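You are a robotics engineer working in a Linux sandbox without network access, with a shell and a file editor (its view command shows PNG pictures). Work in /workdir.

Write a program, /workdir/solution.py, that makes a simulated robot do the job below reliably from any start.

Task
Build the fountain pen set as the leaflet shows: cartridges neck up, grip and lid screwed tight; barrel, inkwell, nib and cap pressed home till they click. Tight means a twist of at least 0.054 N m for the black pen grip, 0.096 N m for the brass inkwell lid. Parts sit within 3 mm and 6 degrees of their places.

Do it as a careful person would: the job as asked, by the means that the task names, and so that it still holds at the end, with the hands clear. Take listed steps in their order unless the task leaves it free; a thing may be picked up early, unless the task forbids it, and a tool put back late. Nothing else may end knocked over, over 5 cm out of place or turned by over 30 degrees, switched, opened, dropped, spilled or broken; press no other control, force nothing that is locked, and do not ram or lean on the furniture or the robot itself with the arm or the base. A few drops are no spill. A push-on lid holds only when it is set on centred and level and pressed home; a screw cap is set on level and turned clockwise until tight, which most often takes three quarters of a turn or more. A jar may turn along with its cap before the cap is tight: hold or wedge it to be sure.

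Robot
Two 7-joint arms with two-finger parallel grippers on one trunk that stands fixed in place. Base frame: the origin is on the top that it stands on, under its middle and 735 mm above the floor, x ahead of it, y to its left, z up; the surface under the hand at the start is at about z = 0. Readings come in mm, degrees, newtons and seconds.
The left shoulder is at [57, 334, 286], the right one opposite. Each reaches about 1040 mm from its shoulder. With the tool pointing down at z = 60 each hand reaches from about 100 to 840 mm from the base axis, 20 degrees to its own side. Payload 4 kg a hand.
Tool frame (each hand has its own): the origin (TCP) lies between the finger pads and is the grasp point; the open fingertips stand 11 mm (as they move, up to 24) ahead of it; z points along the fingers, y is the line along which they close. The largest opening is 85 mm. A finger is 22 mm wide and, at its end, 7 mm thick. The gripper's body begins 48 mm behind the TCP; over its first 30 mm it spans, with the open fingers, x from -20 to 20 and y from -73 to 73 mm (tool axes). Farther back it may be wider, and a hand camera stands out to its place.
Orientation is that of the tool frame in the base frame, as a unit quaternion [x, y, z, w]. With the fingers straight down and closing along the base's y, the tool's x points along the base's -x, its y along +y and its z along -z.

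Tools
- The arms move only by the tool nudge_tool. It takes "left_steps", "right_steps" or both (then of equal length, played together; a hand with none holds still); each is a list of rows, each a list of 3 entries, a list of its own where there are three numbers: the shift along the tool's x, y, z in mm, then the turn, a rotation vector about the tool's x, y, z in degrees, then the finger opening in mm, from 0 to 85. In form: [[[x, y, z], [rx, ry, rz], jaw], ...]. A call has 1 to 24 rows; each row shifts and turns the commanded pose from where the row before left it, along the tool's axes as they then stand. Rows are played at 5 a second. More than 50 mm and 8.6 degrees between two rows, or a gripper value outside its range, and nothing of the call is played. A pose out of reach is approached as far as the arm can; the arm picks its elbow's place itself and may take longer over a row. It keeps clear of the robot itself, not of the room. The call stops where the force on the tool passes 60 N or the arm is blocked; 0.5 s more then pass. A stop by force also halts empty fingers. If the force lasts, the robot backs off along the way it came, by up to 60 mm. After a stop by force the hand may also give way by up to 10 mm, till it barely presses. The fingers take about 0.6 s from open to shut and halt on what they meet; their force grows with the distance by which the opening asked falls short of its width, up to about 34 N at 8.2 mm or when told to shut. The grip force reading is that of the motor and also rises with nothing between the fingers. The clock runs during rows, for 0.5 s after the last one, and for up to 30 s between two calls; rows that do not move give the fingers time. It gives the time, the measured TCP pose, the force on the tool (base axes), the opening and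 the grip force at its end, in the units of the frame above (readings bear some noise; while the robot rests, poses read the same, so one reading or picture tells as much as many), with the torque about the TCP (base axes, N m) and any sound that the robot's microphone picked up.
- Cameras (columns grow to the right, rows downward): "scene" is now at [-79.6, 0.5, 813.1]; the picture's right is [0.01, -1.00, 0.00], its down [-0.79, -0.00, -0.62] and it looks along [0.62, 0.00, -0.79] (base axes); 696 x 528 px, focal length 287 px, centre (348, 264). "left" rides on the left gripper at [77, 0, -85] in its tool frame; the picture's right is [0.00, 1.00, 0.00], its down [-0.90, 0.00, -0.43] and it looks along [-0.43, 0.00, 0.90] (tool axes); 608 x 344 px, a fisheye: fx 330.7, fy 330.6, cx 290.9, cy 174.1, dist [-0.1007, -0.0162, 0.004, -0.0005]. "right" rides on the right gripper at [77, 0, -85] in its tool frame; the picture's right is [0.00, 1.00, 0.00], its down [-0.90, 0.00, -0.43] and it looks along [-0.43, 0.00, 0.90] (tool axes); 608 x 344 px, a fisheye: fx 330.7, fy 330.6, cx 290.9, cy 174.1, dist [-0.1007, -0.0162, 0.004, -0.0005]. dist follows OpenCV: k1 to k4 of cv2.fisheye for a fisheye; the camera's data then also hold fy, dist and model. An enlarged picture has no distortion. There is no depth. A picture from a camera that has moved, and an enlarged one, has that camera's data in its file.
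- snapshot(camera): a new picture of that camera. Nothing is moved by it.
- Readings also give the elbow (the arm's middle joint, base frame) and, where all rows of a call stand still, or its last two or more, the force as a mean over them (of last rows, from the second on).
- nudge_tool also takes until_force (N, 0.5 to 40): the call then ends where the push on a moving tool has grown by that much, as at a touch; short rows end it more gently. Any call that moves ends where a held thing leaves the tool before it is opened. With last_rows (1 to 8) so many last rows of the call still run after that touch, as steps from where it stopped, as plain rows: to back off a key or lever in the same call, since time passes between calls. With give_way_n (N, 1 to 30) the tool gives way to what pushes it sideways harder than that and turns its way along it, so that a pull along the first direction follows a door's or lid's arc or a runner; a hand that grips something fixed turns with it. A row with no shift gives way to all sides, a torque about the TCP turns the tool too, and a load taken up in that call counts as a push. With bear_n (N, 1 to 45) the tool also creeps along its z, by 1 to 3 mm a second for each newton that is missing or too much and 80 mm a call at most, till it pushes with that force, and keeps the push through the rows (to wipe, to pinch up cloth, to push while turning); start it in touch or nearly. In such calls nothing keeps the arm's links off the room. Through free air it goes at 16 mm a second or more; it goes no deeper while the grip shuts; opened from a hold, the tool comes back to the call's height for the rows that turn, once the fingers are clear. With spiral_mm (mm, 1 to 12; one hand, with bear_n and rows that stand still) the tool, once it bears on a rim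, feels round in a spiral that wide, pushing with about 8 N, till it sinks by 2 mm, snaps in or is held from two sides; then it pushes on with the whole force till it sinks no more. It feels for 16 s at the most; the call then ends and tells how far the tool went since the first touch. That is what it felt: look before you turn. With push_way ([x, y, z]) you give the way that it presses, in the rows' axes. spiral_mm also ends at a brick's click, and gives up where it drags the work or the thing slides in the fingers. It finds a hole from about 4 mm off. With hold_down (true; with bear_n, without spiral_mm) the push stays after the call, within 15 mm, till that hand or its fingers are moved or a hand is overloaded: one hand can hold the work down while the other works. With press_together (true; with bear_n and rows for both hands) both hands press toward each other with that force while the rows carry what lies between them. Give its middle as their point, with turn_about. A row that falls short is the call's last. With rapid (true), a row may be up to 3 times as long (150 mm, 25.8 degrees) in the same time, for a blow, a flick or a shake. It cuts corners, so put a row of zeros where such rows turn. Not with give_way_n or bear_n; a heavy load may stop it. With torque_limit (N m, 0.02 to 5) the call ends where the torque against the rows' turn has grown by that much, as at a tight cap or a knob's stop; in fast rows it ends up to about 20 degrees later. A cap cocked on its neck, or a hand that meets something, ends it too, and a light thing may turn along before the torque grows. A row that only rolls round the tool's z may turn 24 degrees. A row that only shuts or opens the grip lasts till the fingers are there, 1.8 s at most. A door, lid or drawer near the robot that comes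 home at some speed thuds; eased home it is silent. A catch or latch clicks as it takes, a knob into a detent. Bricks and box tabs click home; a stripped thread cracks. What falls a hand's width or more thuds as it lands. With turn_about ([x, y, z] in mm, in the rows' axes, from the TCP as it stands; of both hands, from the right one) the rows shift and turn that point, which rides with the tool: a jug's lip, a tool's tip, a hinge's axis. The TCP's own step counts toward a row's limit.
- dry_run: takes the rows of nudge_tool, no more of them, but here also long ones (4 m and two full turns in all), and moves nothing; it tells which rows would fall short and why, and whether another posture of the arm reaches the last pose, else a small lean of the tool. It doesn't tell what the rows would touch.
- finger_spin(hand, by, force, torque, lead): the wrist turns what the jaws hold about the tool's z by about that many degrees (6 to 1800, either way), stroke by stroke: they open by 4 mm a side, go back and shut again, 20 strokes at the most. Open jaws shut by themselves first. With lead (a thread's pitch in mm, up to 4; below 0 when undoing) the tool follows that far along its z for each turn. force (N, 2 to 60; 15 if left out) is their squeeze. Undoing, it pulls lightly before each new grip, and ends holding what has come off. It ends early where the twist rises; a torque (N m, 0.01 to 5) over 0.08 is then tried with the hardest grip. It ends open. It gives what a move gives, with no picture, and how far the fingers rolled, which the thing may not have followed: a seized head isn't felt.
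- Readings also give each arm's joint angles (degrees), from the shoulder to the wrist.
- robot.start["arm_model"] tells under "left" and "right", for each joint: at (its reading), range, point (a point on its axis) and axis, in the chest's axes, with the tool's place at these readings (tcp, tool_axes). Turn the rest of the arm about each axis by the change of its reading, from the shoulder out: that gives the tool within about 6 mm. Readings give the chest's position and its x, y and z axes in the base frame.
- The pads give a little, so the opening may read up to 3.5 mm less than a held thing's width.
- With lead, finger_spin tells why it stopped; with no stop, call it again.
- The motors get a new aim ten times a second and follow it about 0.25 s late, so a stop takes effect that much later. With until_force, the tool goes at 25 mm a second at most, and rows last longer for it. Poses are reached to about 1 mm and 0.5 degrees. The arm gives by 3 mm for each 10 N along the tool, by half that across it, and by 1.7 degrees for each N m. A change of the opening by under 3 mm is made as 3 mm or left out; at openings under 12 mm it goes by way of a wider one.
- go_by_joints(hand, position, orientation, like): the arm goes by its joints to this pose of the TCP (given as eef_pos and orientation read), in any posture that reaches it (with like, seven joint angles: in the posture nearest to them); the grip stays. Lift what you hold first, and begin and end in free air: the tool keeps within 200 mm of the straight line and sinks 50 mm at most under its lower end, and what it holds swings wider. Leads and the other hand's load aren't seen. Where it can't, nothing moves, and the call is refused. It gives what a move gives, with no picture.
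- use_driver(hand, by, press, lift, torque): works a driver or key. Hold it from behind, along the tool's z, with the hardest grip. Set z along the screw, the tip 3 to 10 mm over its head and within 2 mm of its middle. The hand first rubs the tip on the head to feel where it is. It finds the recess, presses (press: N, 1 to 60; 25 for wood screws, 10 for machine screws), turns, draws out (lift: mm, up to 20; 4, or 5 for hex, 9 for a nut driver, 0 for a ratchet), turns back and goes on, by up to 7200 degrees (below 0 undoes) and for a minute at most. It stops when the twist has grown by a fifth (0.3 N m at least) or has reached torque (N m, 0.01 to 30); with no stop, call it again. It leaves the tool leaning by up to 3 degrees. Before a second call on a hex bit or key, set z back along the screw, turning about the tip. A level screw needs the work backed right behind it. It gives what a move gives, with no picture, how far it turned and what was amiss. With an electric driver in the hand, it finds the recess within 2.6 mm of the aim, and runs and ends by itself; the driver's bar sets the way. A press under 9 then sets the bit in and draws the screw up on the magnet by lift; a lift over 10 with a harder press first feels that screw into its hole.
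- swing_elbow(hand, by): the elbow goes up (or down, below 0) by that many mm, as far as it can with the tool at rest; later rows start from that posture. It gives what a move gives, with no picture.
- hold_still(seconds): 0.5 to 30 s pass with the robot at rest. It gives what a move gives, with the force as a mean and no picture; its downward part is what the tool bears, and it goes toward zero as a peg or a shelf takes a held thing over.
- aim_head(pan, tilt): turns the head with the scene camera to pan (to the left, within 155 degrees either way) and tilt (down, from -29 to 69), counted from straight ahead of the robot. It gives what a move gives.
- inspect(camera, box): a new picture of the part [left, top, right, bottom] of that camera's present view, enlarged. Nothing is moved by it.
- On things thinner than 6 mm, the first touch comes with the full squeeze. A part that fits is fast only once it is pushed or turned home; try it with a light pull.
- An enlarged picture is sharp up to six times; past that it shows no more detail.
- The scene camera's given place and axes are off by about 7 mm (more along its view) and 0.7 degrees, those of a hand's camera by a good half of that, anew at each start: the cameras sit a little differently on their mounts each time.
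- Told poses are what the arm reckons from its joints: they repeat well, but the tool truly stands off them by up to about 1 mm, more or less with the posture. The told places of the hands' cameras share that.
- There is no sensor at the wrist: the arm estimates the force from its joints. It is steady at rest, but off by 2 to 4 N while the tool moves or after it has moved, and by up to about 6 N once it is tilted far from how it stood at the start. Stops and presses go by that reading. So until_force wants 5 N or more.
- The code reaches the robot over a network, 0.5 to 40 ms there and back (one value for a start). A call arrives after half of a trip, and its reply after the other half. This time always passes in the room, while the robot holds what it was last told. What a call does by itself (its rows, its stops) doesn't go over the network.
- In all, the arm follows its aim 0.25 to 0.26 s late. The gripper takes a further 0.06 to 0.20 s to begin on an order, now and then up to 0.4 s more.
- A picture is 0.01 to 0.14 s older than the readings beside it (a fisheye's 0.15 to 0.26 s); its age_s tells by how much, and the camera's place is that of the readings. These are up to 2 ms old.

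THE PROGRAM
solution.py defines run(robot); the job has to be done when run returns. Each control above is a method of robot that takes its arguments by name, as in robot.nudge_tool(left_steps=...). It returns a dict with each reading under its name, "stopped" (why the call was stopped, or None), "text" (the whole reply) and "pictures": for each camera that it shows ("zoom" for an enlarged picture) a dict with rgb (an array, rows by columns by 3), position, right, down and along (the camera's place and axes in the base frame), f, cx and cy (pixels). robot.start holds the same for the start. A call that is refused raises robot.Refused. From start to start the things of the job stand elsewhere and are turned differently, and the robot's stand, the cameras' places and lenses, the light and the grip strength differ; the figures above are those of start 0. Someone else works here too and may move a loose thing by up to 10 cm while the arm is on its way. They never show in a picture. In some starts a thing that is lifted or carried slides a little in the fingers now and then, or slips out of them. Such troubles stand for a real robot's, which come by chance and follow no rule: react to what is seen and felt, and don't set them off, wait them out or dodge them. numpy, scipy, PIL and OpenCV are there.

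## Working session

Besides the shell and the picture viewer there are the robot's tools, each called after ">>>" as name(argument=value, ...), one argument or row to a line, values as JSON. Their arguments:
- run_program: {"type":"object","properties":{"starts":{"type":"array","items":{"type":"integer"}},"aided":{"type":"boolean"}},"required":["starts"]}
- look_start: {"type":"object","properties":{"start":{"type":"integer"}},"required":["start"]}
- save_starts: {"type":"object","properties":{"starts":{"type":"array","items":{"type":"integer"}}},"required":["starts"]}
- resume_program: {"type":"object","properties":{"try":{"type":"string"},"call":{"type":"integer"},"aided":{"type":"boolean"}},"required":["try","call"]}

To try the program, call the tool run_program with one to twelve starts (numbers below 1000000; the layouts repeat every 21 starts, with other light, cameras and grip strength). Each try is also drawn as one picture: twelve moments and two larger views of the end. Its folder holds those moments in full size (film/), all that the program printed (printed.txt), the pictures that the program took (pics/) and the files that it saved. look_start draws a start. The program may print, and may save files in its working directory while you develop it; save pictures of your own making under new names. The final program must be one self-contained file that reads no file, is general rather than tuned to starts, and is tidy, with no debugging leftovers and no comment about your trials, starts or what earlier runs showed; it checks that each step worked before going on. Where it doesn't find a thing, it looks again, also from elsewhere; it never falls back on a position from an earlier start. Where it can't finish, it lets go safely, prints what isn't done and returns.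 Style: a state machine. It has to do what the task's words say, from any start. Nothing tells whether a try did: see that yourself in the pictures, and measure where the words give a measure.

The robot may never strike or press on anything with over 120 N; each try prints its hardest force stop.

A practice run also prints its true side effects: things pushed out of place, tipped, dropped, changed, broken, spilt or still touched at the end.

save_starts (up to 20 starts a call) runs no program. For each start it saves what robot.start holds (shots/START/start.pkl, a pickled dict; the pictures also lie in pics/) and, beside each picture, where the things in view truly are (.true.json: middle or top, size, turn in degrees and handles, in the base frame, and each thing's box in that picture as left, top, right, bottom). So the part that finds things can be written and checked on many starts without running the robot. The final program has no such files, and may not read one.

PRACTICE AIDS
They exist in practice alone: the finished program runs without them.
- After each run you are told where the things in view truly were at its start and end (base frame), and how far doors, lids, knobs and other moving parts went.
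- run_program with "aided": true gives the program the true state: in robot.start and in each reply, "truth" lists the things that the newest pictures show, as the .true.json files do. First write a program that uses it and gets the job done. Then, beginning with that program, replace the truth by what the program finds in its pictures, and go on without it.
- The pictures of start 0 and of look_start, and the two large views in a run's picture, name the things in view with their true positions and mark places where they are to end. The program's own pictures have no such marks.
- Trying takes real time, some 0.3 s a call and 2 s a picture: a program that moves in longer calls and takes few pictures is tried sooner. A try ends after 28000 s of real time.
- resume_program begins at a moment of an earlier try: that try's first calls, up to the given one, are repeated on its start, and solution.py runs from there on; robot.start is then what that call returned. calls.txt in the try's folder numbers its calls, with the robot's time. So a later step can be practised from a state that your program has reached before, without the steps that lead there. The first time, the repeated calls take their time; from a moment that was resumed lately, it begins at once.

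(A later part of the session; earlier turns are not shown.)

```bash
cd /workdir/dev; cat src/5_*.py src/6_*.py
```

```text
# ------------------------------------------------------------------- world

@dataclass(frozen=True)
class Kind:
    """What is known of a loose thing."""
    shape: Shape
    colour: str             # the material that gives it away
    symmetry: float         # the turn after which it is the same again; 0 if it is round
    width: float = 0.0      # between the pads, held from above
    pinch: float = 0.0      # the height of the fingertips on it, held from above
    headings: tuple = ()    # where the hand's camera may be, seen from it
    waist: float = 0.0      # the height on it of the pads' middle, held crosswise

    @property
    def area(self):
        """About how large it shows."""
        return 0.7 * np.sort(np.ptp(self.shape.corners, axis=0))[1:].prod()

    @property
    def banks(self):
        """How far the hand may lean to the side to grasp it where it lies."""
        return (0,) if 0 < self.symmetry < 360 else (0, 10, -10)


ALL_ROUND = tuple(range(0, 360, 15))
CAP_FACET = 30  # the cap has twelve flats, and only keeps its roll between the pads on two of them
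KINDS = {
    "stand": Kind(STAND, "green", 360),
    "inkwell": Kind(INKWELL, "blue", 90, 42.0, 14.0, (0, 90, 180, 270), 0.0),
    "lid": Kind(LID, "brass", 0, 32.0, 3.5, ALL_ROUND, -6.0),
    "barrel": Kind(BARREL, "peach", 60, 15.0, 36.0, (30, 90, 150, 210, 270, 330), 18.0),
    "cap": Kind(CAP, "peach", 360, 16.2, 22.0, (0, CAP_FACET, -CAP_FACET), 1.0),
    "grip": Kind(GRIP, "black", 0, 11.6, 19.0, ALL_ROUND, 3.0),
    "cartridge": Kind(CARTRIDGE, "blue", 0, 7.4, 38.0, ALL_ROUND, 21.0),
    "nib": Kind(NIB, "brass", 360, 8.4, 12.0, ALL_ROUND, -3.0),
}
FIXTURES = {
    "board": (BOARD, Pose()),
    "pen rack": (PEN_RACK, Pose((-125, 70, 0))),
    "cartridge rack": (CARTRIDGE_RACK, Pose((202, -70, 0))),
    "peg": (PEG, Pose((-260.4, 14.8, 0))),
}
RACKED = {"barrel": (-70, 70, 0), "nib": (-180, 70, 4),
          "cartridge 1": (157, -70, 0), "cartridge 2": (202, -70, 0), "cartridge 3": (247, -70, 0)}
LOOSE = ["stand", "inkwell", "lid", "barrel", "cap", "grip", "cartridge 1", "cartridge 2", "cartridge 3", "nib"]


def kind_of(name):
    return KINDS[name.split()[0]]


def middle_of(shape, pose):
    return pose.place(shape.length / 2 * Z)


@dataclass
class Hold:
    """A part in a hand, with its pose in the tool's frame."""
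    arm: Arm
    name: str
    part: Pose
    aside: bool = False  # it is only held to be set down where there is more room
    setbacks: int = 0

    @property
    def slant(self):
        """The angle between the part's axis and the hand's: 0 if its top is toward the hand."""
        return 180 - self.part.tilt


class Relief:
    """The height of what stands on the table, cell by cell."""

    CELL, CORNER, SIZE = 2.0, vec(-100, -800), (500, 800)

    def __init__(self, things):
        self.heights, self.widened = np.zeros(self.SIZE, np.float32), {}
        for shape, pose in things:
            for solid in shape.solids:
                cells = self.cells(pose.place(solid.corners))
                area = tuple(slice(low, high + 1) for low, high in zip(cells.min(0), cells.max(0)))
                spots = np.moveaxis(np.mgrid[area], 0, -1) * self.CELL + self.CORNER
                normals = solid.normals @ pose.axes.T
                limits = (solid.offsets + normals @ pose.origin - spots @ normals[:, :2].T) / (normals[:, 2] + 1e-9)
                top = limits[..., normals[:, 2] > -1e-9].min(-1)
                bottom = limits[..., normals[:, 2] <= -1e-9].max(-1)
                self.heights[area] = np.maximum(self.heights[area], np.where(top > bottom, top, 0))

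    def cells(self, points):
        return np.clip(np.round((points[..., :2] - self.CORNER) / self.CELL).astype(int), 0, np.array(self.SIZE) - 1)

    def under(self, points, margin=0):
        """The greatest height within the margin of each point; the least, if the margin is below 0."""
        if margin not in self.widened:
            across = 2 * round(abs(margin) / self.CELL) + 1
            kernel = cv2.getStructuringElement(cv2.MORPH_ELLIPSE, (across, across))
            self.widened[margin] = (cv2.dilate if margin > 0 else cv2.erode)(self.heights, kernel)
        cells = self.cells(points)
        return self.widened[margin][cells[..., 0], cells[..., 1]]


class World:
    """Where things are: fixtures and loose things in the base frame, built-in parts in the stand's."""

    def __init__(self):
        self.fixed, self.loose, self.built = {}, {}, {}
        self.last_relief = None, None

    def lay_board(self, board, leaflet):
        self.fixed = {name: (shape, board @ pose) for name, (shape, pose) in FIXTURES.items()}
        self.fixed["leaflet"] = (LEAFLET, leaflet)
        self.loose = {name: board @ Pose(spot) for name, spot in RACKED.items() if name not in self.built}

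    @property
    def board(self):
        return self.fixed["board"][1]

    @property
    def stand(self):
        return self.loose["stand"]

    def shape(self, name):
        if name == "stand":
            return Group([(STAND, Pose()), *((kind_of(part).shape, pose) for part, pose in self.built.items())])
        return kind_of(name).shape

    def things(self, without=()):
        poses = dict(self.loose)
        if "stand" in poses and "stand" not in without:
            poses.update({name: self.stand @ pose for name, pose in self.built.items()})
        things = {**self.fixed, **{name: (kind_of(name).shape, pose) for name, pose in poses.items()}}
        return [thing for name, thing in things.items() if name not in without]

    def racked(self, name):
        return name in RACKED and name in self.loose and near(self.loose[name], self.board @ Pose(RACKED[name]), 5, 20)

    def column(self, spot):
        """The parts that are built in at a spot of the stand, from the bottom up."""
        return [name for name, pose in self.built.items() if np.allclose(pose.origin[:2], spot)]

    def build_in(self, step):
        """Counts the step's loose part as built in if it sits in its place on the stand."""
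        part = self.stand.inverse() @ self.loose[step.part]
        if np.linalg.norm(part.origin[:2] - step.spot) < 5 and part.tilt < 9 and part.origin[2] < step.entered + 1:
            del self.loose[step.part]
            self.built[step.part] = step.seat(part.origin[2])

    def top_at(self, spot):
        return self.stand.origin[2] + max(self.built[name].origin[2] + kind_of(name).shape.length for name in self.column(spot))

    def relief(self, without=()):
        things = self.things(without)
        key = [pose.origin.tolist() + pose.axes.tolist() for _, pose in things]
        if key != self.last_relief[0]:
            self.last_relief = key, Relief(things)
        return self.last_relief[1]


# -------------------------------------------------------------------- eyes

MOUNT = Pose((76.9, -0.1, -84.45), rot(-25.5 * Y) @ np.column_stack([Y, -X, Z]))
SCENERY = Group(FIXTURES.values())
ANGULAR = ("stand", "inkwell", "barrel")
FAINT = 0.35   # the least score of a lead
LIKELY = 0.55  # the least score of a thing newly found from afar
SURE = 0.6     # a score that needs no second look
AT_REST = vec(5, 5, 0, 0, 0, 5)  # how far a fit may move a thing that rests on something


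@dataclass
class Fit:
    pose: Pose
    score: float


def best_fit(fits):
    return max(fits, key=lambda fit: fit.score, default=Fit(Pose(), 0.0))


def camera_of(shot):
    axes = np.column_stack([shot["right"], shot["down"], shot["along"]])
    return Pose(shot["position"], Rotation.from_matrix(axes).as_matrix())


def grid(xs, ys, zs):
    return vec(*itertools.product(xs, ys, zs))


def around(point, radius):
    return point + radius * unit(grid((-1, 0, 1), (-1, 0, 1), (-1, 0, 1)) + 1e-9)


def resting_poses(name, floor, picture, pixel):
    """Lists of poses on a floor with the thing's middle at a pixel: standing, lying and upside down."""
    kind = kind_of(name)
    turns = np.arange(0, kind.symmetry, 12) if name in ANGULAR else [0]
    standing = [rot(turn * Z) for turn in turns]
    level_axes = [lying((0, 0, 0), toward).axes for toward in range(0, 360, 12)]
    attitudes = [standing] if name == "stand" else [standing, level_axes, [axes @ rot(180 * X) for axes in standing]]

    def resting(axes):
        middle = axes @ (kind.shape.length / 2 * Z)
        height = floor - (kind.shape.corners @ axes.T)[:, 2].min() + middle[2]
        return Pose(picture.lift(pixel, height) - middle, axes)

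    return [[resting(axes) for axes in attitude] for attitude in attitudes]


def every_attitude(name, middle):
    """Poses of a part with its middle at a point, and its axis spread evenly over all directions."""
    kind, count = kind_of(name), 200
    axes = [rot(137.5 * k * Z) @ rot(np.degrees(np.arccos(1 - (2 * k + 1) / count)) * Y) for k in range(count)]
    return [Pose(middle - kind.shape.length / 2 * tilted[:, 2], tilted).spun(turn)
            for tilted in axes for turn in (np.arange(0, kind.symmetry, 22.5) if name == "inkwell" else [0])]


def settled(picture, shape, pose, relief):
    """The pose of a lying thing that looks the same in the picture, but rests on what is under it."""
    slopes, spans = line(0.7, 0.01, 1.0), shape.skin[:, 2] - shape.length / 2
    for _ in range(2):
        skin, ends = pose.place(shape.skin), pose.place([0 * Z, shape.length * Z])
        rises = (relief.under(skin, -2) - skin[:, 2] - slopes * spans).max(1)
        heights = ends[:, 2] + rises.min() + slopes[rises.argmin()] * shape.length * vec(-0.5, 0.5)
        foot, top = map(picture.lift, picture.project(ends), heights)
        pose = pose.turned(turn_between(pose.axes[:, 2], top - foot), ends.mean(0)).shifted((foot + top) / 2 - ends.mean(0))
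    return pose


def end_for_end(shape, pose):
    return pose @ Pose(shape.length * Z, rot(180 * X))


def right_way_round(picture, name, fit, flipped):
    """Chooses between two fits that lie end for end. The lid's outlines are much alike, but its mouth tells."""
    if name == "lid" and not 45 < fit.pose.tilt < 135:
        top_up, mouth_up = sorted((fit, flipped), key=lambda one: one.pose.tilt)
        return mouth_up if picture.contrast(LID_MOUTH, mouth_up.pose) > 0.5 else top_up
    return flipped if flipped.score > fit.score + 0.03 else fit


def with_roll_seen(picture, name, pose):
    """The part's pose, turned about its axis to where the cap's clip or the nib's blade shows."""
    if name not in ("cap", "nib"):
        return pose
    if name == "cap":
        picture = picture.screened([(CAP, pose)], pose.origin, 100)
    mark = CLIP if name == "cap" else NIB
    fit = best_fit(Fit(pose.spun(turn), picture.scores(mark, pose.spun(turn), blur=0.3)[0] - min(abs(turn) / 900, 0.1))
                   for turn in range(-180, 180, 4))
    if fit.score < SEEN:
        away = bearing(-pose.local(picture.camera.origin))
        return pose if abs(away) < 70 else pose.spun(away)
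    return refine(picture, mark, fit.pose, vec(0, 0, 0, 0, 0, 5), pose.axes, reaches=(0.5, 0.4))


class Eyes:
    """Takes pictures, finds things in them and keeps the world up to date."""

    def __init__(self, link, world):
        self.link, self.world = link, world
        self.lenses = link.readings["pictures"]
        self.mounts = {"left": MOUNT, "right": MOUNT}
        self.tones = dict.fromkeys(self.lenses, (0, 0, 0))
        self.head = Pose()
        self.leads = {}    # for each missing thing, fits that are worth a close look
        self.refuted = []  # finds that a close look didn't bear out

    def zoom(self, name, camera, points):
        """An enlarged shot of the part of a camera's view that takes in the points."""
        lens, seen = self.lenses[name], camera.local(points)
        off = np.linalg.norm(seen[:, :2], axis=1, keepdims=True) + 1e-9
        angles = np.arctan2(off, seen[:, 2:])
        pixels = (lens["cx"], lens["cy"]) + lens["f"] * seen[:, :2] / off * (np.tan(angles) if name == "scene" else angles)
        box = np.clip([pixels.min(0), pixels.max(0)], 0, lens["rgb"].shape[1::-1])
        return self.link.call("inspect", camera=name, box=[int(side) for side in box.ravel()])["pictures"]["zoom"]

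    def from_head(self, points):
        return Picture(self.zoom("scene", self.head, points), self.head, self.tones["scene"])

    def from_hand(self, arm, points):
        """A picture from a hand's camera; its data also give the best reading of the tool's pose."""
        self.link.call("hold_still", seconds=0.5)
        shot = self.zoom(arm.name, arm.tool @ MOUNT, points)
        arm.note(camera_of(shot) @ MOUNT.inverse())
        return Picture(shot, arm.tool @ self.mounts[arm.name], self.tones[arm.name], [(finger_shapes(arm.width), arm.tool)])

    def find_board(self):
        """Finds the board and the leaflet behind it with the head's camera."""
        self.link.call("aim_head", pan=0, tilt=62)
        self.link.call("hold_still", seconds=0.5)
        shot = self.link.call("snapshot", camera="scene")["pictures"]["scene"]
        self.head = camera_of(shot)
        ahead = vec(320, 0, BOARD_TOP)
        self.tones["scene"] = Picture(shot, self.head).tone_at(ahead + disc(90, 10))
        whole = Picture(shot, self.head, self.tones["scene"])
        board, _ = search(whole, SCENERY, [upright(ahead, yaw) for yaw in range(0, 360, 3)], disc(200, 10))
        picture = self.from_head(board.place(grid((-420, 420), (-190, 190), (0,))))
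        board, _ = search(picture, SCENERY, [board.spun(turn) for turn in (0, -1, 1, -2, 2)], disc(16, 2))
        seen = refine(picture, SCENERY, board, vec(10, 10, 10, 1, 1, 1), reaches=(8, 5, 3, 2))
        if picture.scores(SCENERY, seen, blur=1.5)[0] < SEEN:
            raise Setback("the board is not in sight")
        behind = board.at_height(0) @ Pose((0, 300, 0))
        leaflet, _ = search(whole, LEAFLET, [behind.spun(turn) for turn in range(-12, 13, 3)], disc(120, 5))
        self.world.lay_board(seen, leaflet)
        self.move_board(upright(seen.origin, seen.yaw).at_height(BOARD_TOP))

    def move_board(self, board):
        """Takes over a better pose of the board, and corrects the head camera's pose to agree with it."""
        change = board @ self.world.board.inverse()
        leaflet = change @ self.world.fixed["leaflet"][1]
        self.head = change @ self.head
        self.world.lay_board(board, upright(leaflet.origin, leaflet.yaw).at_height(0))

    def calibrate(self, arm, rack):
        """With the open hand over a rack: finds how the hand's camera sits and sees, and returns the rack's middle."""
        shape, pose = self.world.fixed[rack]
        self.tones[arm.name] = (0, 0, 0)
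        picture = self.from_hand(arm, around(pose.origin, 120))
        self.tones[arm.name] = picture.tone_at(pose.origin + disc(100, 5))
        picture.tones -= np.float32(self.tones[arm.name])

        fingers = Picture(self.zoom(arm.name, MOUNT, grid((-25, 25), (-55, 55), (-55, 25))), MOUNT, self.tones[arm.name])
        right, down, along = MOUNT.axes.T
        hand, score = search(fingers, OPEN_HAND, map(Pose, line(16, 1, along)), disc(11, 0.75, (right, down)))
        self.mounts[arm.name] = refine(fingers, OPEN_HAND, hand, vec(3, 3, 3, 0.6, 0.6, 0.6)).inverse() @ MOUNT
        picture.camera = arm.tool @ self.mounts[arm.name]

        picture = picture.screened([(kind_of(name).shape, part) for name, part in self.world.loose.items()], pose.origin, 120)
        pose, _ = search(picture, shape, [pose.spun(turn) for turn in (0, -2, 2)], disc(36, 2))
        pose = refine(picture, shape, pose, AT_REST, reaches=(3, 2, 1.2, 0.8))
        if min(score, picture.scores(shape, pose)[0]) < SEEN:
            raise Setback(f"the {arm.name} hand's camera doesn't see its fingers over the {rack}")
        return pose.origin

    def survey(self, without=()):
        """Confirms the loose things where they were, and searches for the others."""
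        board = self.world.board
        pictures = [self.from_head(board.place(grid((-30 * side, 520 * side), (-220, 230), (0,)))) for side in (-1, 1)]
        names = [name for name in LOOSE if name not in self.world.built and name not in without]
        for name in [name for name in names if name in self.world.loose and not self.world.racked(name)]:
            fit = self.match(name, pictures, [self.world.loose[name]], 4)
            if fit.score < SEEN or not near(fit.pose, self.world.loose[name], 3, 10):
                self.keep(name, self.second_look(name, fit))
        for name in [name for name in names if name not in self.world.loose]:
            self.keep(name, best_fit(self.second_look(name, fit) for fit in self.find(name, pictures)), LIKELY)

    def scan(self, arm, spot, names):
        """Searches for things round a spot with a hand's camera."""
        pictures = [self.from_hand(arm, around(spot + offset, 130)) for offset in grid((-90, 90), (-90, 90), (0,))]
        for name in names:
            self.keep(name, best_fit(self.find(name, pictures)), LIKELY)

    def keep(self, name, fit, least=SEEN):
        """Takes a fit for the thing's pose if it is good enough, else as a lead. Tells whether it is good enough."""
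        if fit.score < least:
            self.lose(name, fit)
            return False
        self.world.loose[name] = fit.pose
        return True

    def lose(self, name, lead):
        self.world.loose.pop(name, None)
        self.world.built.pop(name, None)
        if lead.score > FAINT:
            self.leads.setdefault(name, []).append(lead)

    def follow_lead(self, name):
        """The likeliest spot for a missing part; it and the leads close to it are struck off."""
        shape = kind_of(name).shape
        spot = middle_of(shape, best_fit(self.leads[name]).pose)
        self.leads[name] = [lead for lead in self.leads[name] if np.linalg.norm(middle_of(shape, lead.pose) - spot) > 15]
        return spot

    def doubted(self, name, fit):
        """A fit with less of a score if it is upside down, or lies where the thing was looked for in vain."""
        middle = middle_of(kind_of(name).shape, fit.pose)
        refutals = sum(other == name and np.linalg.norm(middle - spot) < 20 for other, spot in self.refuted)
        return Fit(fit.pose, fit.score - 0.04 * (fit.pose.tilt > 150) - 0.08 * refutals)

    def second_look(self, name, fit):
        if fit.score >= SURE:
            return fit
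        shape = self.world.shape(name)
        picture = self.from_head(around(middle_of(shape, fit.pose), shape.span / 2 + 60))
        return self.doubted(name, self.match(name, [picture], [fit.pose], 4))

    def match(self, name, pictures, poses, reach, expected=False):
        """The best fit of a resting thing near one of the poses, in the picture that shows most of it."""
        shape = self.world.shape(name)
        middle = middle_of(shape, poses[0])
        picture = max(pictures, key=lambda picture: picture.inset(middle))
        picture = picture.screened(self.world.things([name]), middle, shape.span / 2 + reach)
        pose, _ = search(picture, shape, poses, disc(reach, max(1.0, reach / 8)))
        lies = 30 < pose.tilt < 150
        if lies:
            pose = settled(picture, shape, pose, self.world.relief([name]))
        give = AT_REST * (1, 1, 1, 1, 1, lies or name in ANGULAR)
        if give[5]:
            pose, _ = search(picture, shape, [pose.turned(turn * Z, middle_of(shape, pose)) for turn in (0, -3, 3, -6, 6)],
                             disc(3, 1))
        pose = refine(picture, shape, pose, give)
        return Fit(pose, picture.bears_out(shape, pose) if expected else picture.scores(shape, pose)[0])

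    def find(self, name, pictures):
        """The likeliest fits of a thing, tried in all its ways of resting on the unexplained patches of its colour."""
        kind, relief, board = kind_of(name), self.world.relief(), self.world.board
        patches = [(abs(np.log(area / kind.area)), pixel, picture) for picture in pictures
                   for area, pixel in picture.patches(kind.colour, self.world.things(), board.origin)
                   if area < 4 * kind.area and np.all(np.abs(board.local(picture.lift(pixel, BOARD_TOP))[:2]) < (530, 270))]
        fits = []
        for _, pixel, picture in sorted(patches, key=lambda patch: patch[0])[:7]:
            floors = {round(float(relief.under(picture.lift(pixel, z)))) for z in (0, 15, 35)}
            for floor in [BOARD_TOP] if name == "stand" else [floor for floor in floors if floor < 35]:
                for poses in resting_poses(name, floor, picture, pixel):
                    fit = self.match(name, pictures, poses, 27 if name == "stand" else 12)
                    skin = fit.pose.place(kind.shape.skin)
                    buried = np.mean(skin[:, 2] < relief.under(skin, -2) - 2)
                    if buried < 0.03:
                        fits.append(self.doubted(name, fit))
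            if best_fit(fits).score >= SURE:
                return [best_fit(fits)]
        return sorted(fits, key=lambda fit: -fit.score)[:3]

    def fit_freely(self, name, pictures, spot):
        """The best fit of a part in any attitude near a spot, as the pictures show it from different sides."""
        shape = kind_of(name).shape
        rough = [Fit(*search(Views(pictures), shape, [pose], ball(24, 3))) for pose in every_attitude(name, spot)]
        views = Views(picture.screened(self.world.things([name]), spot, shape.span + 20) for picture in pictures)

        def polished(pose):
            middle = middle_of(shape, pose)
            pose, _ = search(views, shape, [pose.turned(turn, middle) for turn in ball(9, 4.5)], ball(4, 1.3))
            if name in ANGULAR:
                pose, _ = search(views, shape, [pose.spun(turn) for turn in range(-30, 31, 6)], ball(2, 1))
            pose = refine(views, shape, pose, vec(2, 2, 2, 4, 4, 4 * (name in ANGULAR)), pose.axes)
            taken = any(other is shape and near(place, pose, 8, 360) for other, place in self.world.things([name]))
            return Fit(pose, 0.0 if taken else views.scores(shape, pose)[0])

        fit = best_fit(polished(fit.pose) for fit in sorted(rough, key=lambda fit: -fit.score)[:8])
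        return right_way_round(views.pictures[0], name, fit, polished(end_for_end(shape, fit.pose)))

    def examine(self, name, pictures, spot):
        """Tells whether a part is near a spot, however it may rest there."""
        fit = self.doubted(name, self.fit_freely(name, pictures, spot))
        if fit.score < SEEN:
            self.refuted.append((name, spot))
            return False
        return self.keep(name, Fit(with_roll_seen(pictures[0], name, fit.pose), fit.score))

    def sight(self, arm, name):
        """Looks closely at a loose part from the hand that is over it. Tells whether it rests there as expected."""
        shape, pose = self.world.shape(name), self.world.loose[name]
        picture = self.from_hand(arm, around(middle_of(shape, pose), shape.span / 2 + 22))
        fit, racked = self.match(name, [picture], [pose], 12), self.world.racked(name)
        if not racked:
            fit = right_way_round(picture, name, fit, self.match(name, [picture], [end_for_end(shape, pose)], 12))
            fit.pose = with_roll_seen(picture, name, fit.pose)
        return self.keep(name, fit, SEEN if racked else SURE)

    def in_hand(self, picture, hold):
        """Corrects the pose of a held part, which may have slid or swung between the pads; returns it in the base frame."""
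        shape, tool = kind_of(hold.name).shape, hold.arm.tool
        pose, pads = tool @ hold.part, tool.place(12 * Z)
        slides = line(12, 0.5, pose.axes[:, 2])
        fits = []
        for turn in line(20, 1, 1.0).ravel():
            swung = pose.turned(turn * tool.axes[:, 1], pads)
            merits = picture.edge_scores(Rims(shape), swung, slides, 0.4) - 0.02 * np.hypot(np.linalg.norm(slides, axis=1), turn / 2)
            fits.append(Fit(swung.shifted(slides[merits.argmax()]), merits.max()))
        spin = 3 * (0 < kind_of(hold.name).symmetry < 360)
        pose = best_fit(fits).pose if not near(best_fit(fits).pose, pose, 2, 4) else pose
        pose = refine(picture, shape, pose, vec(0.5, 0.7, 0.15, 0.5, 1.0, spin), tool.axes, (1.2, 0.7, 0.5), pads)
        if hold.name == "cap" and hold.slant < 45:
            pose = with_roll_seen(picture, "cap", pose)
            off_flat = wrap(bearing(pose.axes.T @ tool.axes[:, 1]), CAP_FACET)
            pose = pose.spun(off_flat / 2 if abs(off_flat) < 7 else 0)
        hold.part = tool.inverse() @ pose
        return pose

    def offered(self, taker, hold, offer):
        """Corrects the pose of a part that is held out to the taking hand, as that hand's camera sees it."""
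        shape, pose = kind_of(hold.name).shape, offer @ hold.part
        middle = middle_of(shape, pose)
        picture = self.from_hand(taker, around(middle, shape.span / 2 + 15))
        picture = picture.screened([(finger_shapes(hold.arm.width), offer)], middle, 100)
        swung = [pose.turned(turn * offer.axes[:, 1], offer.place(20 * Z)) for turn in range(-18, 19, 3)]

        def fitted(poses, shifts):
            found = refine(picture, shape, search(picture, shape, poses, shifts)[0], vec(1, 1, 1, 1.5, 1.5, 0), pose.axes)
            return Fit(found, picture.bears_out(shape, found))

        held, slid = fitted([pose], disc(4, 0.75, picture.camera.axes.T[:2])), fitted(swung, disc(12, 1, offer.axes.T[::2]))
        fit = slid if slid.score > held.score + (0.1 if held.score >= SEEN else 0.0) else held
        if fit.score > UNSURE + 0.05:
            hold.part = offer.inverse() @ (with_roll_seen(picture, "cap", fit.pose) if hold.name == "cap" else fit.pose)

    def host(self, picture, step):
        """Fits the stand, then the parts that the step's part goes on; returns the stand's frame as these have it."""
        if not self.keep("stand", self.match("stand", [picture], [self.world.stand], 10, expected=True)):
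            raise Setback("the stand is no longer where it was")
        stand = self.world.stand
        under = [name for name in self.world.column(step.spot) if name != step.part][-2:]
        if not under:
            return stand
        column = Group((kind_of(name).shape, self.world.built[name]) for name in under)
        top = stand.place((*step.spot, column.length))
        picture = picture.screened(self.world.things(under), top, 80)
        pose, _ = search(picture, column, [stand], disc(4, 0.75))
        return refine(picture, column, pose, vec(2, 2, 0.1, 1, 1, 2), reaches=(1.2, 0.7, 0.5), about=top)

    def barrel_turn(self, arm, step):
        """How far the barrel under the step's part stands turned in its socket, counter-clockwise."""
        barrel = self.world.built["barrel"]
        middle = middle_of(BARREL, self.world.stand @ barrel)
        picture = self.from_hand(arm, np.vstack([around(middle + 25 * Z, 45), around(middle - 25 * Z, 50)]))
        barrel = self.host(picture, step) @ barrel
        picture = picture.screened(self.world.things(["barrel"]), middle, 80)
        barrel = refine(picture, BARREL, barrel, vec(0.5, 0.5, 0.3, 0.5, 0.5, 8), reaches=(1.2, 0.7, 0.5, 0.4))
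        return wrap(barrel.yaw - self.world.stand.yaw, 60)

    def seated(self, arm, step):
        """Looks at a part that was let go on the stand; returns its pose, or None if it isn't there."""
        shape, believed = kind_of(step.part).shape, self.world.built[step.part]
        middle = middle_of(shape, self.world.stand @ believed)
        picture = self.from_hand(arm, np.vstack([around(middle, shape.span / 2 + 10), around(middle - 30 * Z, 50)]))
        host = self.host(picture, step)
        picture = picture.screened(self.world.things([step.part]), middle, shape.span)
        heights = np.arange(step.home - 1, max(step.let_go, believed.origin[2]) + 8, 4)
        pose, _ = search(picture, shape, [host @ believed.at_height(z) for z in heights], line(2, 1, host.axes[:, 2]))
        slides = line(5, 0.25, host.axes[:, 2])
        pose = pose.shifted(slides[picture.edge_scores(Rims(shape), pose, slides, 0.3).argmax()])
        pose = refine(picture, shape, pose, vec(0.3, 0.3, 0.5, 0.7, 0.7, 0), reaches=(1.2, 0.7, 0.5), about=pose.origin)
        if picture.bears_out(shape, pose) < SEEN:
            self.lose(step.part, Fit(host @ believed, SEEN))
            return None
        self.world.built[step.part] = believed.at_height(host.local(pose.origin)[2])
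        return pose
```

```bash
cd /workdir/dev; cat src/8_*.py
```

```text
# --------------------------------------------------------------------- job

MAX_SETBACKS = 10   # for one step
MAX_BALKS = 2       # a part that fails so often to get fast is taken off again
TOUCH = 7.0         # the force that ends a feeling move
BUMP = 12.0         # the force that ends a move close by things
GIVE = 0.3          # how far the arm gives for each newton
GRIP_TWIST, LID_TWIST = 0.078, 0.22


def foot_height(arm, tool_at):
    """The height in the stand's frame of a held part, given the tool's pose as a function of that height."""
    return arm.tool.origin[2] - tool_at(0).origin[2]


class State(enum.Enum):
    ORIENT = enum.auto()
    SURVEY = enum.auto()
    SWEEP = enum.auto()
    EXAMINE = enum.auto()
    PICK = enum.auto()
    SET_DOWN = enum.auto()
    HAND_OVER = enum.auto()
    INSERT = enum.auto()
    PUSH = enum.auto()
    SCREW = enum.auto()
    RESEAT = enum.auto()
    SQUARE = enum.auto()
    CHECK = enum.auto()
    RECOVER = enum.auto()
    FINISH = enum.auto()
    DONE = enum.auto()


class Job:
    """The state machine: each state has a method of its name that returns the next state."""

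    def __init__(self, robot):
        self.link, self.world = Link(robot), World()
        self.arms = [Arm(self.link, "left"), Arm(self.link, "right")]
        self.eyes, self.planner = Eyes(self.link, self.world), Planner(self.world, self.arms)
        self.steps = list(STEPS)
        self.hold = None
        self.oriented = self.examined = self.fastened = self.askew = False
        self.clicks_due = 1
        self.turned = 0.0
        self.setbacks = self.balks = 0

    def run(self):
        state = State.ORIENT
        while state is not State.DONE:
            try:
                state = getattr(self, state.name.lower())()
            except Setback as setback:
                print(f"{state.name}: {setback}")
                self.setbacks += 1
                state = State.RECOVER if self.setbacks <= MAX_SETBACKS else State.FINISH

    @property
    def step(self):
        return self.steps[0]

    def onward(self):
        """The state that takes the present step on from where it stands."""
        if self.hold and (self.hold.aside or self.hold.setbacks >= 3):
            return State.SET_DOWN
        if self.hold:
            return State.HAND_OVER if self.hold.slant > 45 else State.INSERT
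        if self.step.part not in self.world.built:
            return State.PICK
        if not self.fastened and self.balks >= MAX_BALKS:
            self.eyes.lose(self.step.part, Fit(self.world.stand @ self.world.built[self.step.part], SEEN))
            return State.EXAMINE
        if not self.fastened:
            return State.SCREW if self.step.fastening == "screw" else State.PUSH
        if self.link.clicks < self.clicks_due:
            return State.RESEAT
        return State.SQUARE if self.askew else State.CHECK

    def missing(self):
        known = [*self.world.loose, *self.world.built, *self.held()]
        return [name for name in ("stand", self.step.part) if name not in known]

    def held(self):
        return [self.hold.name] if self.hold else []

    # States

    def orient(self):
        """Finds the board, and checks the cameras against the fingers and against each other."""
        for arm in self.arms:
            arm.unfold()
        self.eyes.find_board()
        racks, expected, seen = ("pen rack", "cartridge rack"), [], []
        for arm, rack in zip(self.arms, racks):
            expected.append(self.world.fixed[rack][1].origin)
            heading = bearing(expected[-1] - arm.shoulder)
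            self.travel(arm, pointing_down(expected[-1], heading).at_height(215), 85.0)
            seen.append(self.eyes.calibrate(arm, rack))
        turn = wrap(bearing(seen[1] - seen[0]) - bearing(expected[1] - expected[0]))
        board = self.world.board.turned(turn * Z, np.mean(expected, 0))
        self.eyes.move_board(board.shifted(np.mean(seen, 0) - np.mean(expected, 0)))
        self.oriented = True
        return State.SURVEY

    def survey(self):
        """With both hands out of the way, looks over the board from the head."""
        for arm in self.arms:
            self.park(arm)
        self.eyes.survey(self.held())
        self.examined = False
        if self.missing() == [self.step.part] and best_fit(self.eyes.leads.get(self.step.part, [])).score >= SEEN:
            return State.EXAMINE
        return State.SWEEP if self.missing() else self.onward()

    def sweep(self):
        """Looks for what is missing from elsewhere: with the hands' cameras, from beyond the board."""
        for arm in [arm for arm in self.arms if not (self.hold and self.hold.arm is arm)]:
            for along in (300, 0):
                spot = self.world.board.place((-arm.side * along, 0, 0))
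                self.travel(arm, pointing_down(spot + 70 * X, 0).at_height(280), 85.0)
                self.eyes.scan(arm, spot, self.missing())
                if not self.missing():
                    return self.onward()
        if "stand" in self.missing():
            raise Setback("the stand is nowhere in sight")
        return State.EXAMINE

    def examine(self):
        """Follows the leads to the missing part, and looks at each spot closely from two sides."""
        name = self.step.part
        while self.eyes.leads.get(name):
            spot, pictures = self.eyes.follow_lead(name), []
            for plan in self.planner.viewpoints(spot):
                self.travel(plan.arm, plan.hover, 85.0)
                pictures.append(self.eyes.from_hand(plan.arm, around(spot, kind_of(name).shape.span / 2 + 35)))
            if self.eyes.examine(name, pictures, spot):
                self.examined = True
                if self.balks < MAX_BALKS:
                    self.world.build_in(self.step)
                return self.onward()
        raise Setback(f"the {name} is nowhere in sight")

    def pick(self):
        """Goes over the part, looks at it unless that has just been done, grasps it and lifts it."""
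        name = self.step.part
        plan = self.planner.pick(self.step)
        for _ in range(0 if self.examined else 3):
            self.travel(plan.arm, plan.hover, plan.opening)
            if not self.eyes.sight(plan.arm, name):
                return State.EXAMINE
            plan = self.planner.pick(self.step)
            if near(plan.arm.tool.at_height(0), plan.hover.at_height(0), 5, 8):
                break
        else:
            self.travel(plan.arm, plan.hover, plan.opening)
        arm = plan.arm
        self.descend(plan, plan.tool)
        idle = arm.upthrust
        self.grasp(plan)
        part = self.world.loose.pop(name)
        self.hold = Hold(arm, name, plan.tool.inverse() @ part, plan.aside)
        self.eyes.leads.clear()
        if not self.withdraw(arm, plan.hover.origin[2], idle):
            self.hold, self.world.loose[name], self.balks = None, part, 0
            self.world.build_in(self.step)
            raise Setback(f"the {name} is stuck")
        return self.onward()

    def set_down(self):
        """Sets the held part down where the board is free."""
        hold, plan = self.hold, self.planner.free_spot(self.hold)
        self.travel(hold.arm, plan.hover)
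        hold.arm.move(plan.tool.shifted(8 * Z), pace=5, until_force=BUMP)
        hold.arm.move(plan.tool.shifted(-1.5 * Z), pace=2, until_force=TOUCH)
        self.expect_held()
        self.hold, self.world.loose[hold.name] = None, plan.tool @ hold.part
        hold.arm.set_jaw(plan.opening)
        hold.arm.shift(plan.rise * Z)
        return State.SURVEY

    def hand_over(self):
        """Holds out a part that was picked up lying, and takes it by its top with the other hand."""
        hold, kind = self.hold, kind_of(self.hold.name)
        giver = hold.arm
        offer, plan = self.planner.passing(hold, self.step)
        if plan.cost == np.inf:
            hold.aside = True
            raise Setback(f"the {hold.name} can't be passed on as it is held")
        self.travel(giver, offer)
        self.eyes.in_hand(self.eyes.from_hand(giver, around(giver.tool.place(15 * Z), kind.shape.span)), hold)
        offer = giver.tool
        for look in range(5):
            plan = feasible(self.planner.passing(hold, self.step, offer)[1], f"take over the {hold.name}")
            taker, back = plan.arm, -plan.tool.axes[:, 2]
            ready = plan.tool.shifted((kind.shape.length - kind.pinch + HEADROOM) * back)
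            if near(taker.tool, ready, 5, 6):
                break
            taker.jaw = plan.opening
            self.go(taker, *([] if look else self.planner.route(taker, ready.shifted(70 * back), None)), ready)
            self.eyes.offered(taker, hold, offer)
        else:
            hold.aside = True
            raise Setback(f"it is unclear how the {hold.name} is held")
        if taker.move(ready.shifted(-4 * back), plan.tool, pace=5, until_force=BUMP):
            self.planner.failed.append((taker, plan.tool))
            raise Setback(f"the {taker.name} hand met something on its way to the {hold.name}")
        self.expect_held()
        self.grasp(plan)
        giver.set_jaw(giver.width + 16)
        self.hold = Hold(taker, hold.name, plan.tool.inverse() @ offer @ hold.part)
        giver.shift(-60 * offer.axes[:, 2])
        self.park(giver)
        if hold.slant > 120:  # a hand that comes from the level may flip its wrist
            self.park(taker)
        return State.INSERT

    def insert(self):
        """Carries the part over its place, feels it in, presses it as far as the fingers can, and lets go."""
        step, hold = self.step, self.hold
        arm = hold.arm
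        plan = self.planner.seating(step)(arm, hold.part)
        if plan.cost == np.inf:
            hold.aside = True
            raise Setback(f"the {step.part} can't be put in as it is held")
        turn = (self.world.stand.inverse() @ plan.tool @ hold.part).yaw
        turn -= wrap(turn, kind_of(step.part).symmetry or 15)
        self.fastened, self.turned, self.balks = False, 0.0, 0
        self.travel(arm, plan.hover)
        for _ in range(3):
            tool_at = self.aim(turn)
            idle = arm.upthrust
            if self.feel_in(arm, step, tool_at) or not self.withdraw(arm, plan.hover.origin[2], idle):
                break
        else:
            self.planner.failed.append((arm, plan.tool))
            raise Setback(f"the {step.part} doesn't go in")
        if step.fastening != "screw":
            self.fastened = self.press(arm, step, tool_at(step.let_go).origin[2], idle, step.let_go == step.home)
        if self.fastened and step.part == "cap":  # the pen has play in its socket, and pressing may have leant it
            arm.shift(((self.world.stand @ step.seat(0)).origin - middle_of(CAP, arm.tool @ hold.part)) * (1, 1, 0), pace=2)
        self.world.built[step.part] = step.seat(step.home if self.fastened else foot_height(arm, tool_at))
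        self.hold = None
        self.let_go(plan)
        return self.onward()

    def push(self):
        """Presses the part home: on its top with the shut fingertips, but the nib by its collar."""
        step, kind = self.step, kind_of(self.step.part)
        by_collar = step.part == "nib"
        plans = (self.planner.at_part(step.part, kind.pinch, kind.width) if by_collar
                 else self.planner.at_part(step.part, kind.shape.length, 0.0, gap=0))
        plan = feasible(cheapest(plans), f"press the {step.part} home")
        arm, home = plan.arm, self.approach(plan)
        proud, idle = max(0.0, self.world.built[step.part].origin[2] - step.home), arm.upthrust
        self.descend(plan, home.shifted((proud + 5 * (not by_collar)) * Z))
        self.grasp(plan)
        arm.move(home, pace=2, until_force=TOUCH)
        self.fastened = self.press(arm, step, home.origin[2], idle)
        self.world.built[step.part] = step.seat(step.home + (0 if self.fastened else arm.tool.origin[2] - home.origin[2]))
        self.let_go(plan)
        if not self.fastened:
            self.balk("doesn't go home")
        return self.onward()

    def screw(self):
        """Runs the part down its thread stroke by stroke, then twists it till it proves tight."""
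        step = self.step
        plan, stroke = self.planner.strokes(step)
        arm, home = plan.arm, self.approach(plan)
        whole = 360.0 * step.turns
        overrun, prove = (-40, self.prove_grip) if step.part == "grip" else (30, self.prove_lid)

        def start():
            return home.shifted(max(0.0, 1 - self.turned / whole) * (step.let_go - step.home) * Z)

        self.descend(plan, start())
        for _ in range(40):
            angle = min(stroke, whole + overrun - self.turned)
            if angle > 5:
                self.grasp(plan, plan.width - 2)  # so light a grasp slips before the thread takes harm
                self.turned += angle
                arm.roll(angle, 15 if self.turned < whole - 30 else 4, sink=1 + angle / whole * (step.let_go - step.home))
            else:
                self.fastened = prove(plan, min(75.0, stroke))
            arm.set_jaw(plan.opening)
            if self.fastened:
                break
            self.go(arm, start(), roll_pace=20)
        self.askew = step.part == "grip"
        self.let_go(plan)
        if not self.fastened:
            self.balk("doesn't get tight")
        return self.onward()

    def reseat(self):
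        """A click is missing: tries the topmost clicking part with a light pull, and presses it in anew if it comes."""
        clicking = [step for step in STEPS if step.fastening == "click" and step.part in self.world.column(self.step.spot)]
        step, kind = clicking[-1], kind_of(clicking[-1].part)
        plans = self.planner.at_part(step.part, kind.pinch, kind.width, kind.headings)
        plan = feasible(cheapest(plans), f"hold the {step.part}")
        self.descend(plan, self.approach(plan))
        self.grasp(plan)
        arm, home, clicks = plan.arm, plan.arm.tool, self.link.clicks

        def tool_at(height):
            return home.shifted((height - step.home) * Z)

        arm.shift((max(other.clear - other.home for other in clicking) + 8) * Z, pace=2, until_force=5)
        if foot_height(arm, tool_at) < step.home + 4:
            self.clicks_due = clicks
            arm.move(home, pace=2)
        else:
            self.clicks_due, idle = self.link.clicks + 1, arm.upthrust
            if self.feel_in(arm, step, tool_at):
                self.press(arm, step, home.origin[2], idle)
        self.let_go(plan)
        if self.link.clicks < self.clicks_due:
            raise Setback(f"the {step.part} doesn't click in")
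        return self.onward()

    def square(self):
        """Turns the barrel back to the middle of its play in the socket, if the screwing has taken that up."""
        kind = kind_of("barrel")
        plan = feasible(cheapest(self.planner.at_part("barrel", 57.0, kind.width, kind.headings, (0,))), "square the barrel")
        square = self.approach(plan)
        for _ in range(3):
            turn = self.eyes.barrel_turn(plan.arm, self.step)
            if abs(turn) < 2.5:
                break
            self.descend(plan, square.turned(turn * Z))
            self.grasp(plan)
            plan.arm.roll(turn + np.copysign(2, turn), 2)
            self.let_go(plan)
        self.askew = False
        return self.onward()

    def check(self):
        """Sees that the part sits where it should, and goes on to the next step."""
        step = self.step
        plans = self.planner.at_part(step.part, kind_of(step.part).shape.length + HEADROOM, 20.0)
        self.approach(feasible(cheapest(plans), f"look at the {step.part}"))
        proud = self.world.built[step.part].origin[2] - step.home
        if proud > (3.0 if step.fastening == "screw" else 6.0):
            self.balk(f"stands {proud:.1f} mm proud")
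        self.world.built[step.part] = step.seat(step.home)
        print(f"The {step.part} is in place.")
        self.steps.pop(0)
        if not self.steps:
            return State.FINISH
        self.fastened, self.setbacks, self.balks = False, 0, 0
        self.clicks_due = self.link.clicks + (self.step.fastening == "click")
        self.planner.failed.clear()
        self.eyes.leads.clear()
        return State.SURVEY

    def recover(self):
        """Frees the empty hands from whatever they were at."""
        if not self.oriented:
            return State.ORIENT
        if self.hold:
            self.hold.setbacks += 1
        for arm in self.arms:
            if not (self.hold and self.hold.arm is arm) and not near(arm.tool, arm.rest, 10, 10):
                arm.set_jaw(min(85.0, max(arm.jaw, arm.width + 8 * (arm.jaw < arm.width - 1))))
                arm.shift(-45 * arm.tool.axes[:, 2], until_force=25)
                self.park(arm)
        return State.SURVEY

    def finish(self):
        """Sets down what is still held, takes the hands clear and tells what isn't done."""
        for action in [self.set_down] * bool(self.hold) + [functools.partial(self.park, arm) for arm in self.arms]:
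            try:
                action()
            except Setback as setback:
                print(f"FINISH: {setback}")
        print("Not done: " + ", ".join(step.part for step in self.steps) if self.steps else "The pen set is built.")
        return State.DONE

    # Actions

    def balk(self, how):
        self.fastened, self.balks = False, self.balks + 1
        raise Setback(f"the {self.step.part} {how}")

    def go(self, arm, *goals, **options):
        """Moves through free air, and sees that the hand got there and still has what it held."""
        for stretch in (goals, goals[-1:]):
            stopped = arm.move(*stretch, **options)
            self.expect_held()
            if stopped:
                break
            if near(arm.tool, goals[-1], 3, 2):
                return
        self.planner.failed.append((arm, goals[-1]))
        raise Setback(f"the {arm.name} hand didn't get to its goal: {stopped or 'it fell short'}")

    def travel(self, arm, goal, opening=None):
        self.park(self.planner.other(arm))
        arm.jaw = arm.jaw if opening is None else opening
        self.go(arm, *self.planner.route(arm, goal, self.hold))

    def park(self, arm):
        if near(arm.tool, arm.rest, 10, 10):
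            return
        stopped = arm.move(*self.planner.route(arm, arm.rest, self.hold))
        self.expect_held()
        if stopped:
            raise Setback(f"the {arm.name} hand didn't get out of the way: {stopped}")
        if arm.tool.origin[2] < arm.rest.origin[2] - 30:
            self.go(arm, arm.tool.at_height(arm.rest.origin[2]))
        arm.unfold()
        self.expect_held()

    def descend(self, plan, tool):
        """Lines the hand up over a pose and lowers it there, with the fingers as the plan has them."""
        arm = plan.arm
        arm.jaw = plan.opening
        stopped = arm.move(raised(tool, arm.tool.origin[2] - 4 - tool.origin[2]), tool, pace=5, until_force=BUMP)
        if stopped and not near(arm.tool, tool, 2.5, 3):
            self.planner.failed.append((arm, plan.tool))
            raise Setback(f"the {arm.name} hand met something on its way down")

    def grasp(self, plan, jaw=0.0):
        if not -3.6 < plan.arm.set_jaw(jaw) - plan.width < 4:
            raise Setback(f"the fingers closed to {plan.arm.width:.0f} mm instead of {plan.width:.0f}")

    def expect_held(self):
        if self.hold and self.hold.arm.width < 3:
            hold, self.hold = self.hold, None
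            middle = middle_of(kind_of(hold.name).shape, hold.arm.tool @ hold.part)
            self.eyes.lose(hold.name, Fit(Pose(middle).at_height(self.world.relief().under(middle, 4) - 14), SEEN))
            raise Setback(f"the {hold.name} slipped out of the fingers")

    def let_go(self, plan):
        plan.arm.set_jaw(plan.opening)
        plan.arm.shift((self.world.top_at(self.step.spot) + HEADROOM + fingertip(0) - plan.arm.tool.origin[2]) * Z)

    def approach(self, plan):
        """Goes over the step's part on the stand and looks; returns the plan's pose, corrected by what is seen."""
        believed = self.world.stand @ self.step.seat(0)
        self.travel(plan.arm, plan.hover, max(plan.opening, 24.0))
        seen = self.eyes.seated(plan.arm, self.step)
        if seen is None:
            self.planner.failed.append((plan.arm, plan.tool))
            raise Setback(f"the {self.step.part} isn't on the stand")
        return upright(seen.origin, self.world.stand.yaw).at_height(believed.origin[2]) @ believed.inverse() @ plan.tool

    def aim(self, turn):
        """Lines the held part up over its place; returns the tool's pose as a function of the part's height."""
        step, hold = self.step, self.hold
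        arm, shape = hold.arm, kind_of(step.part).shape

        def tool_at(height):
            return frame @ step.seat(height, turn) @ hold.part.inverse()

        for _ in range(3):
            mouth = self.world.stand.place((*step.spot, step.entered))
            picture = self.eyes.from_hand(arm, np.vstack([around(mouth, 50), (arm.tool @ hold.part).place(shape.corners)]))
            part = self.eyes.in_hand(picture, hold)
            if step.part == "cap" and hold.part.axes[0, 0] < 0.68:
                hold.aside = True
                raise Setback("the cap's clip is turned too far from the camera to be lined up")
            host = self.eyes.host(picture.screened([(shape, part)], mouth, 100), step)
            frame = self.world.stand.shifted((host.place((*step.spot, step.entered))
                                              - self.world.stand.place((*step.spot, step.entered))) * (1, 1, 0))
            if near(arm.tool, tool_at(step.clear + HEADROOM), 3, 2):
                break
            self.go(arm, tool_at(step.clear + HEADROOM), pace=10)
        return tool_at

    def feel_in(self, arm, step, tool_at):
        """Lowers a part till it bears; if that is on a rim, feels round for the hole. Tells whether it is in."""
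        arm.move(tool_at(step.clear + 4), pace=5, until_force=BUMP)
        arm.move(tool_at(step.let_go - 1.5), pace=2, until_force=TOUCH)
        self.expect_held()
        touch, clicks, lid = foot_height(arm, tool_at), self.link.clicks, step.part == "lid"
        cocked = lid and not near(arm.tool.at_height(0), tool_at(0).at_height(0), 1.3, 3)
        if cocked or touch > step.entered:
            arm.play([arm.row()] * 3, bear_n=10, spiral_mm=3, push_way=(-Z @ arm.tool.axes).tolist())
            self.expect_held()
        foot = foot_height(arm, tool_at)
        caught = lid and (foot < touch - 3 or self.link.clicks < clicks)  # only a lid on its thread tugs at the inkwell
        return foot <= step.entered or caught

    def withdraw(self, arm, height, idle):
        """Lifts the held part, unless something else would come along. Tells whether it is lifted."""
        seat, clicks = arm.tool, self.link.clicks
        for goal in (seat.shifted(10 * Z), seat.at_height(height)):
            self.go(arm, goal, pace=5)
            if idle - arm.upthrust > TOUCH or self.link.clicks < clicks:
                arm.move(seat, pace=2, until_force=BUMP)
                return False
        return True

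    def press(self, arm, step, goal, idle, to_home=True):
        """Pushes down harder step by step till the part clicks or bottoms, then eases off. Tells whether it is home."""
        clicks = step.fastening == "click"
        limit, lowest = 48.0 if clicks else 22.0, goal - (2.5 if to_home else 0.0)
        for _ in range(25):
            push, height = arm.upthrust - idle, arm.tool.origin[2]
            if clicks and self.link.clicks >= self.clicks_due or push > limit or height < lowest + 0.5:
                break
            arm.shift(-min(3.0, (limit + 4 - push) * GIVE) * Z, pace=1.5)
        if push > 5:
            arm.shift((push - 2) * GIVE * Z)
        bottomed = to_home and push > limit and height < goal + (0.7 if clicks else 3.0)
        return bool(clicks and self.link.clicks >= self.clicks_due or bottomed)

    def prove_grip(self, plan, angle):
        """Turns the grip on by an angle at most; tells whether the twist twice rose to more than is asked for."""
        replies = (self.link.call("finger_spin", hand=plan.arm.name, by=by, force=25, torque=GRIP_TWIST) for by in (angle, 25))
        return all("torque" in (reply["stopped"] or "") for reply in replies)

    def prove_lid(self, plan, angle):
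        """Turns the lid on by an angle at most; tells whether the twist rose at once to more than is asked for."""
        self.grasp(plan, plan.width - 4)
        before = plan.arm.tool
        return bool(plan.arm.roll(min(angle, 36), 1.5, torque_limit=LID_TWIST)) and apart(before, plan.arm.tool)[1] < 14


def run(robot):
    Job(robot).run()
```

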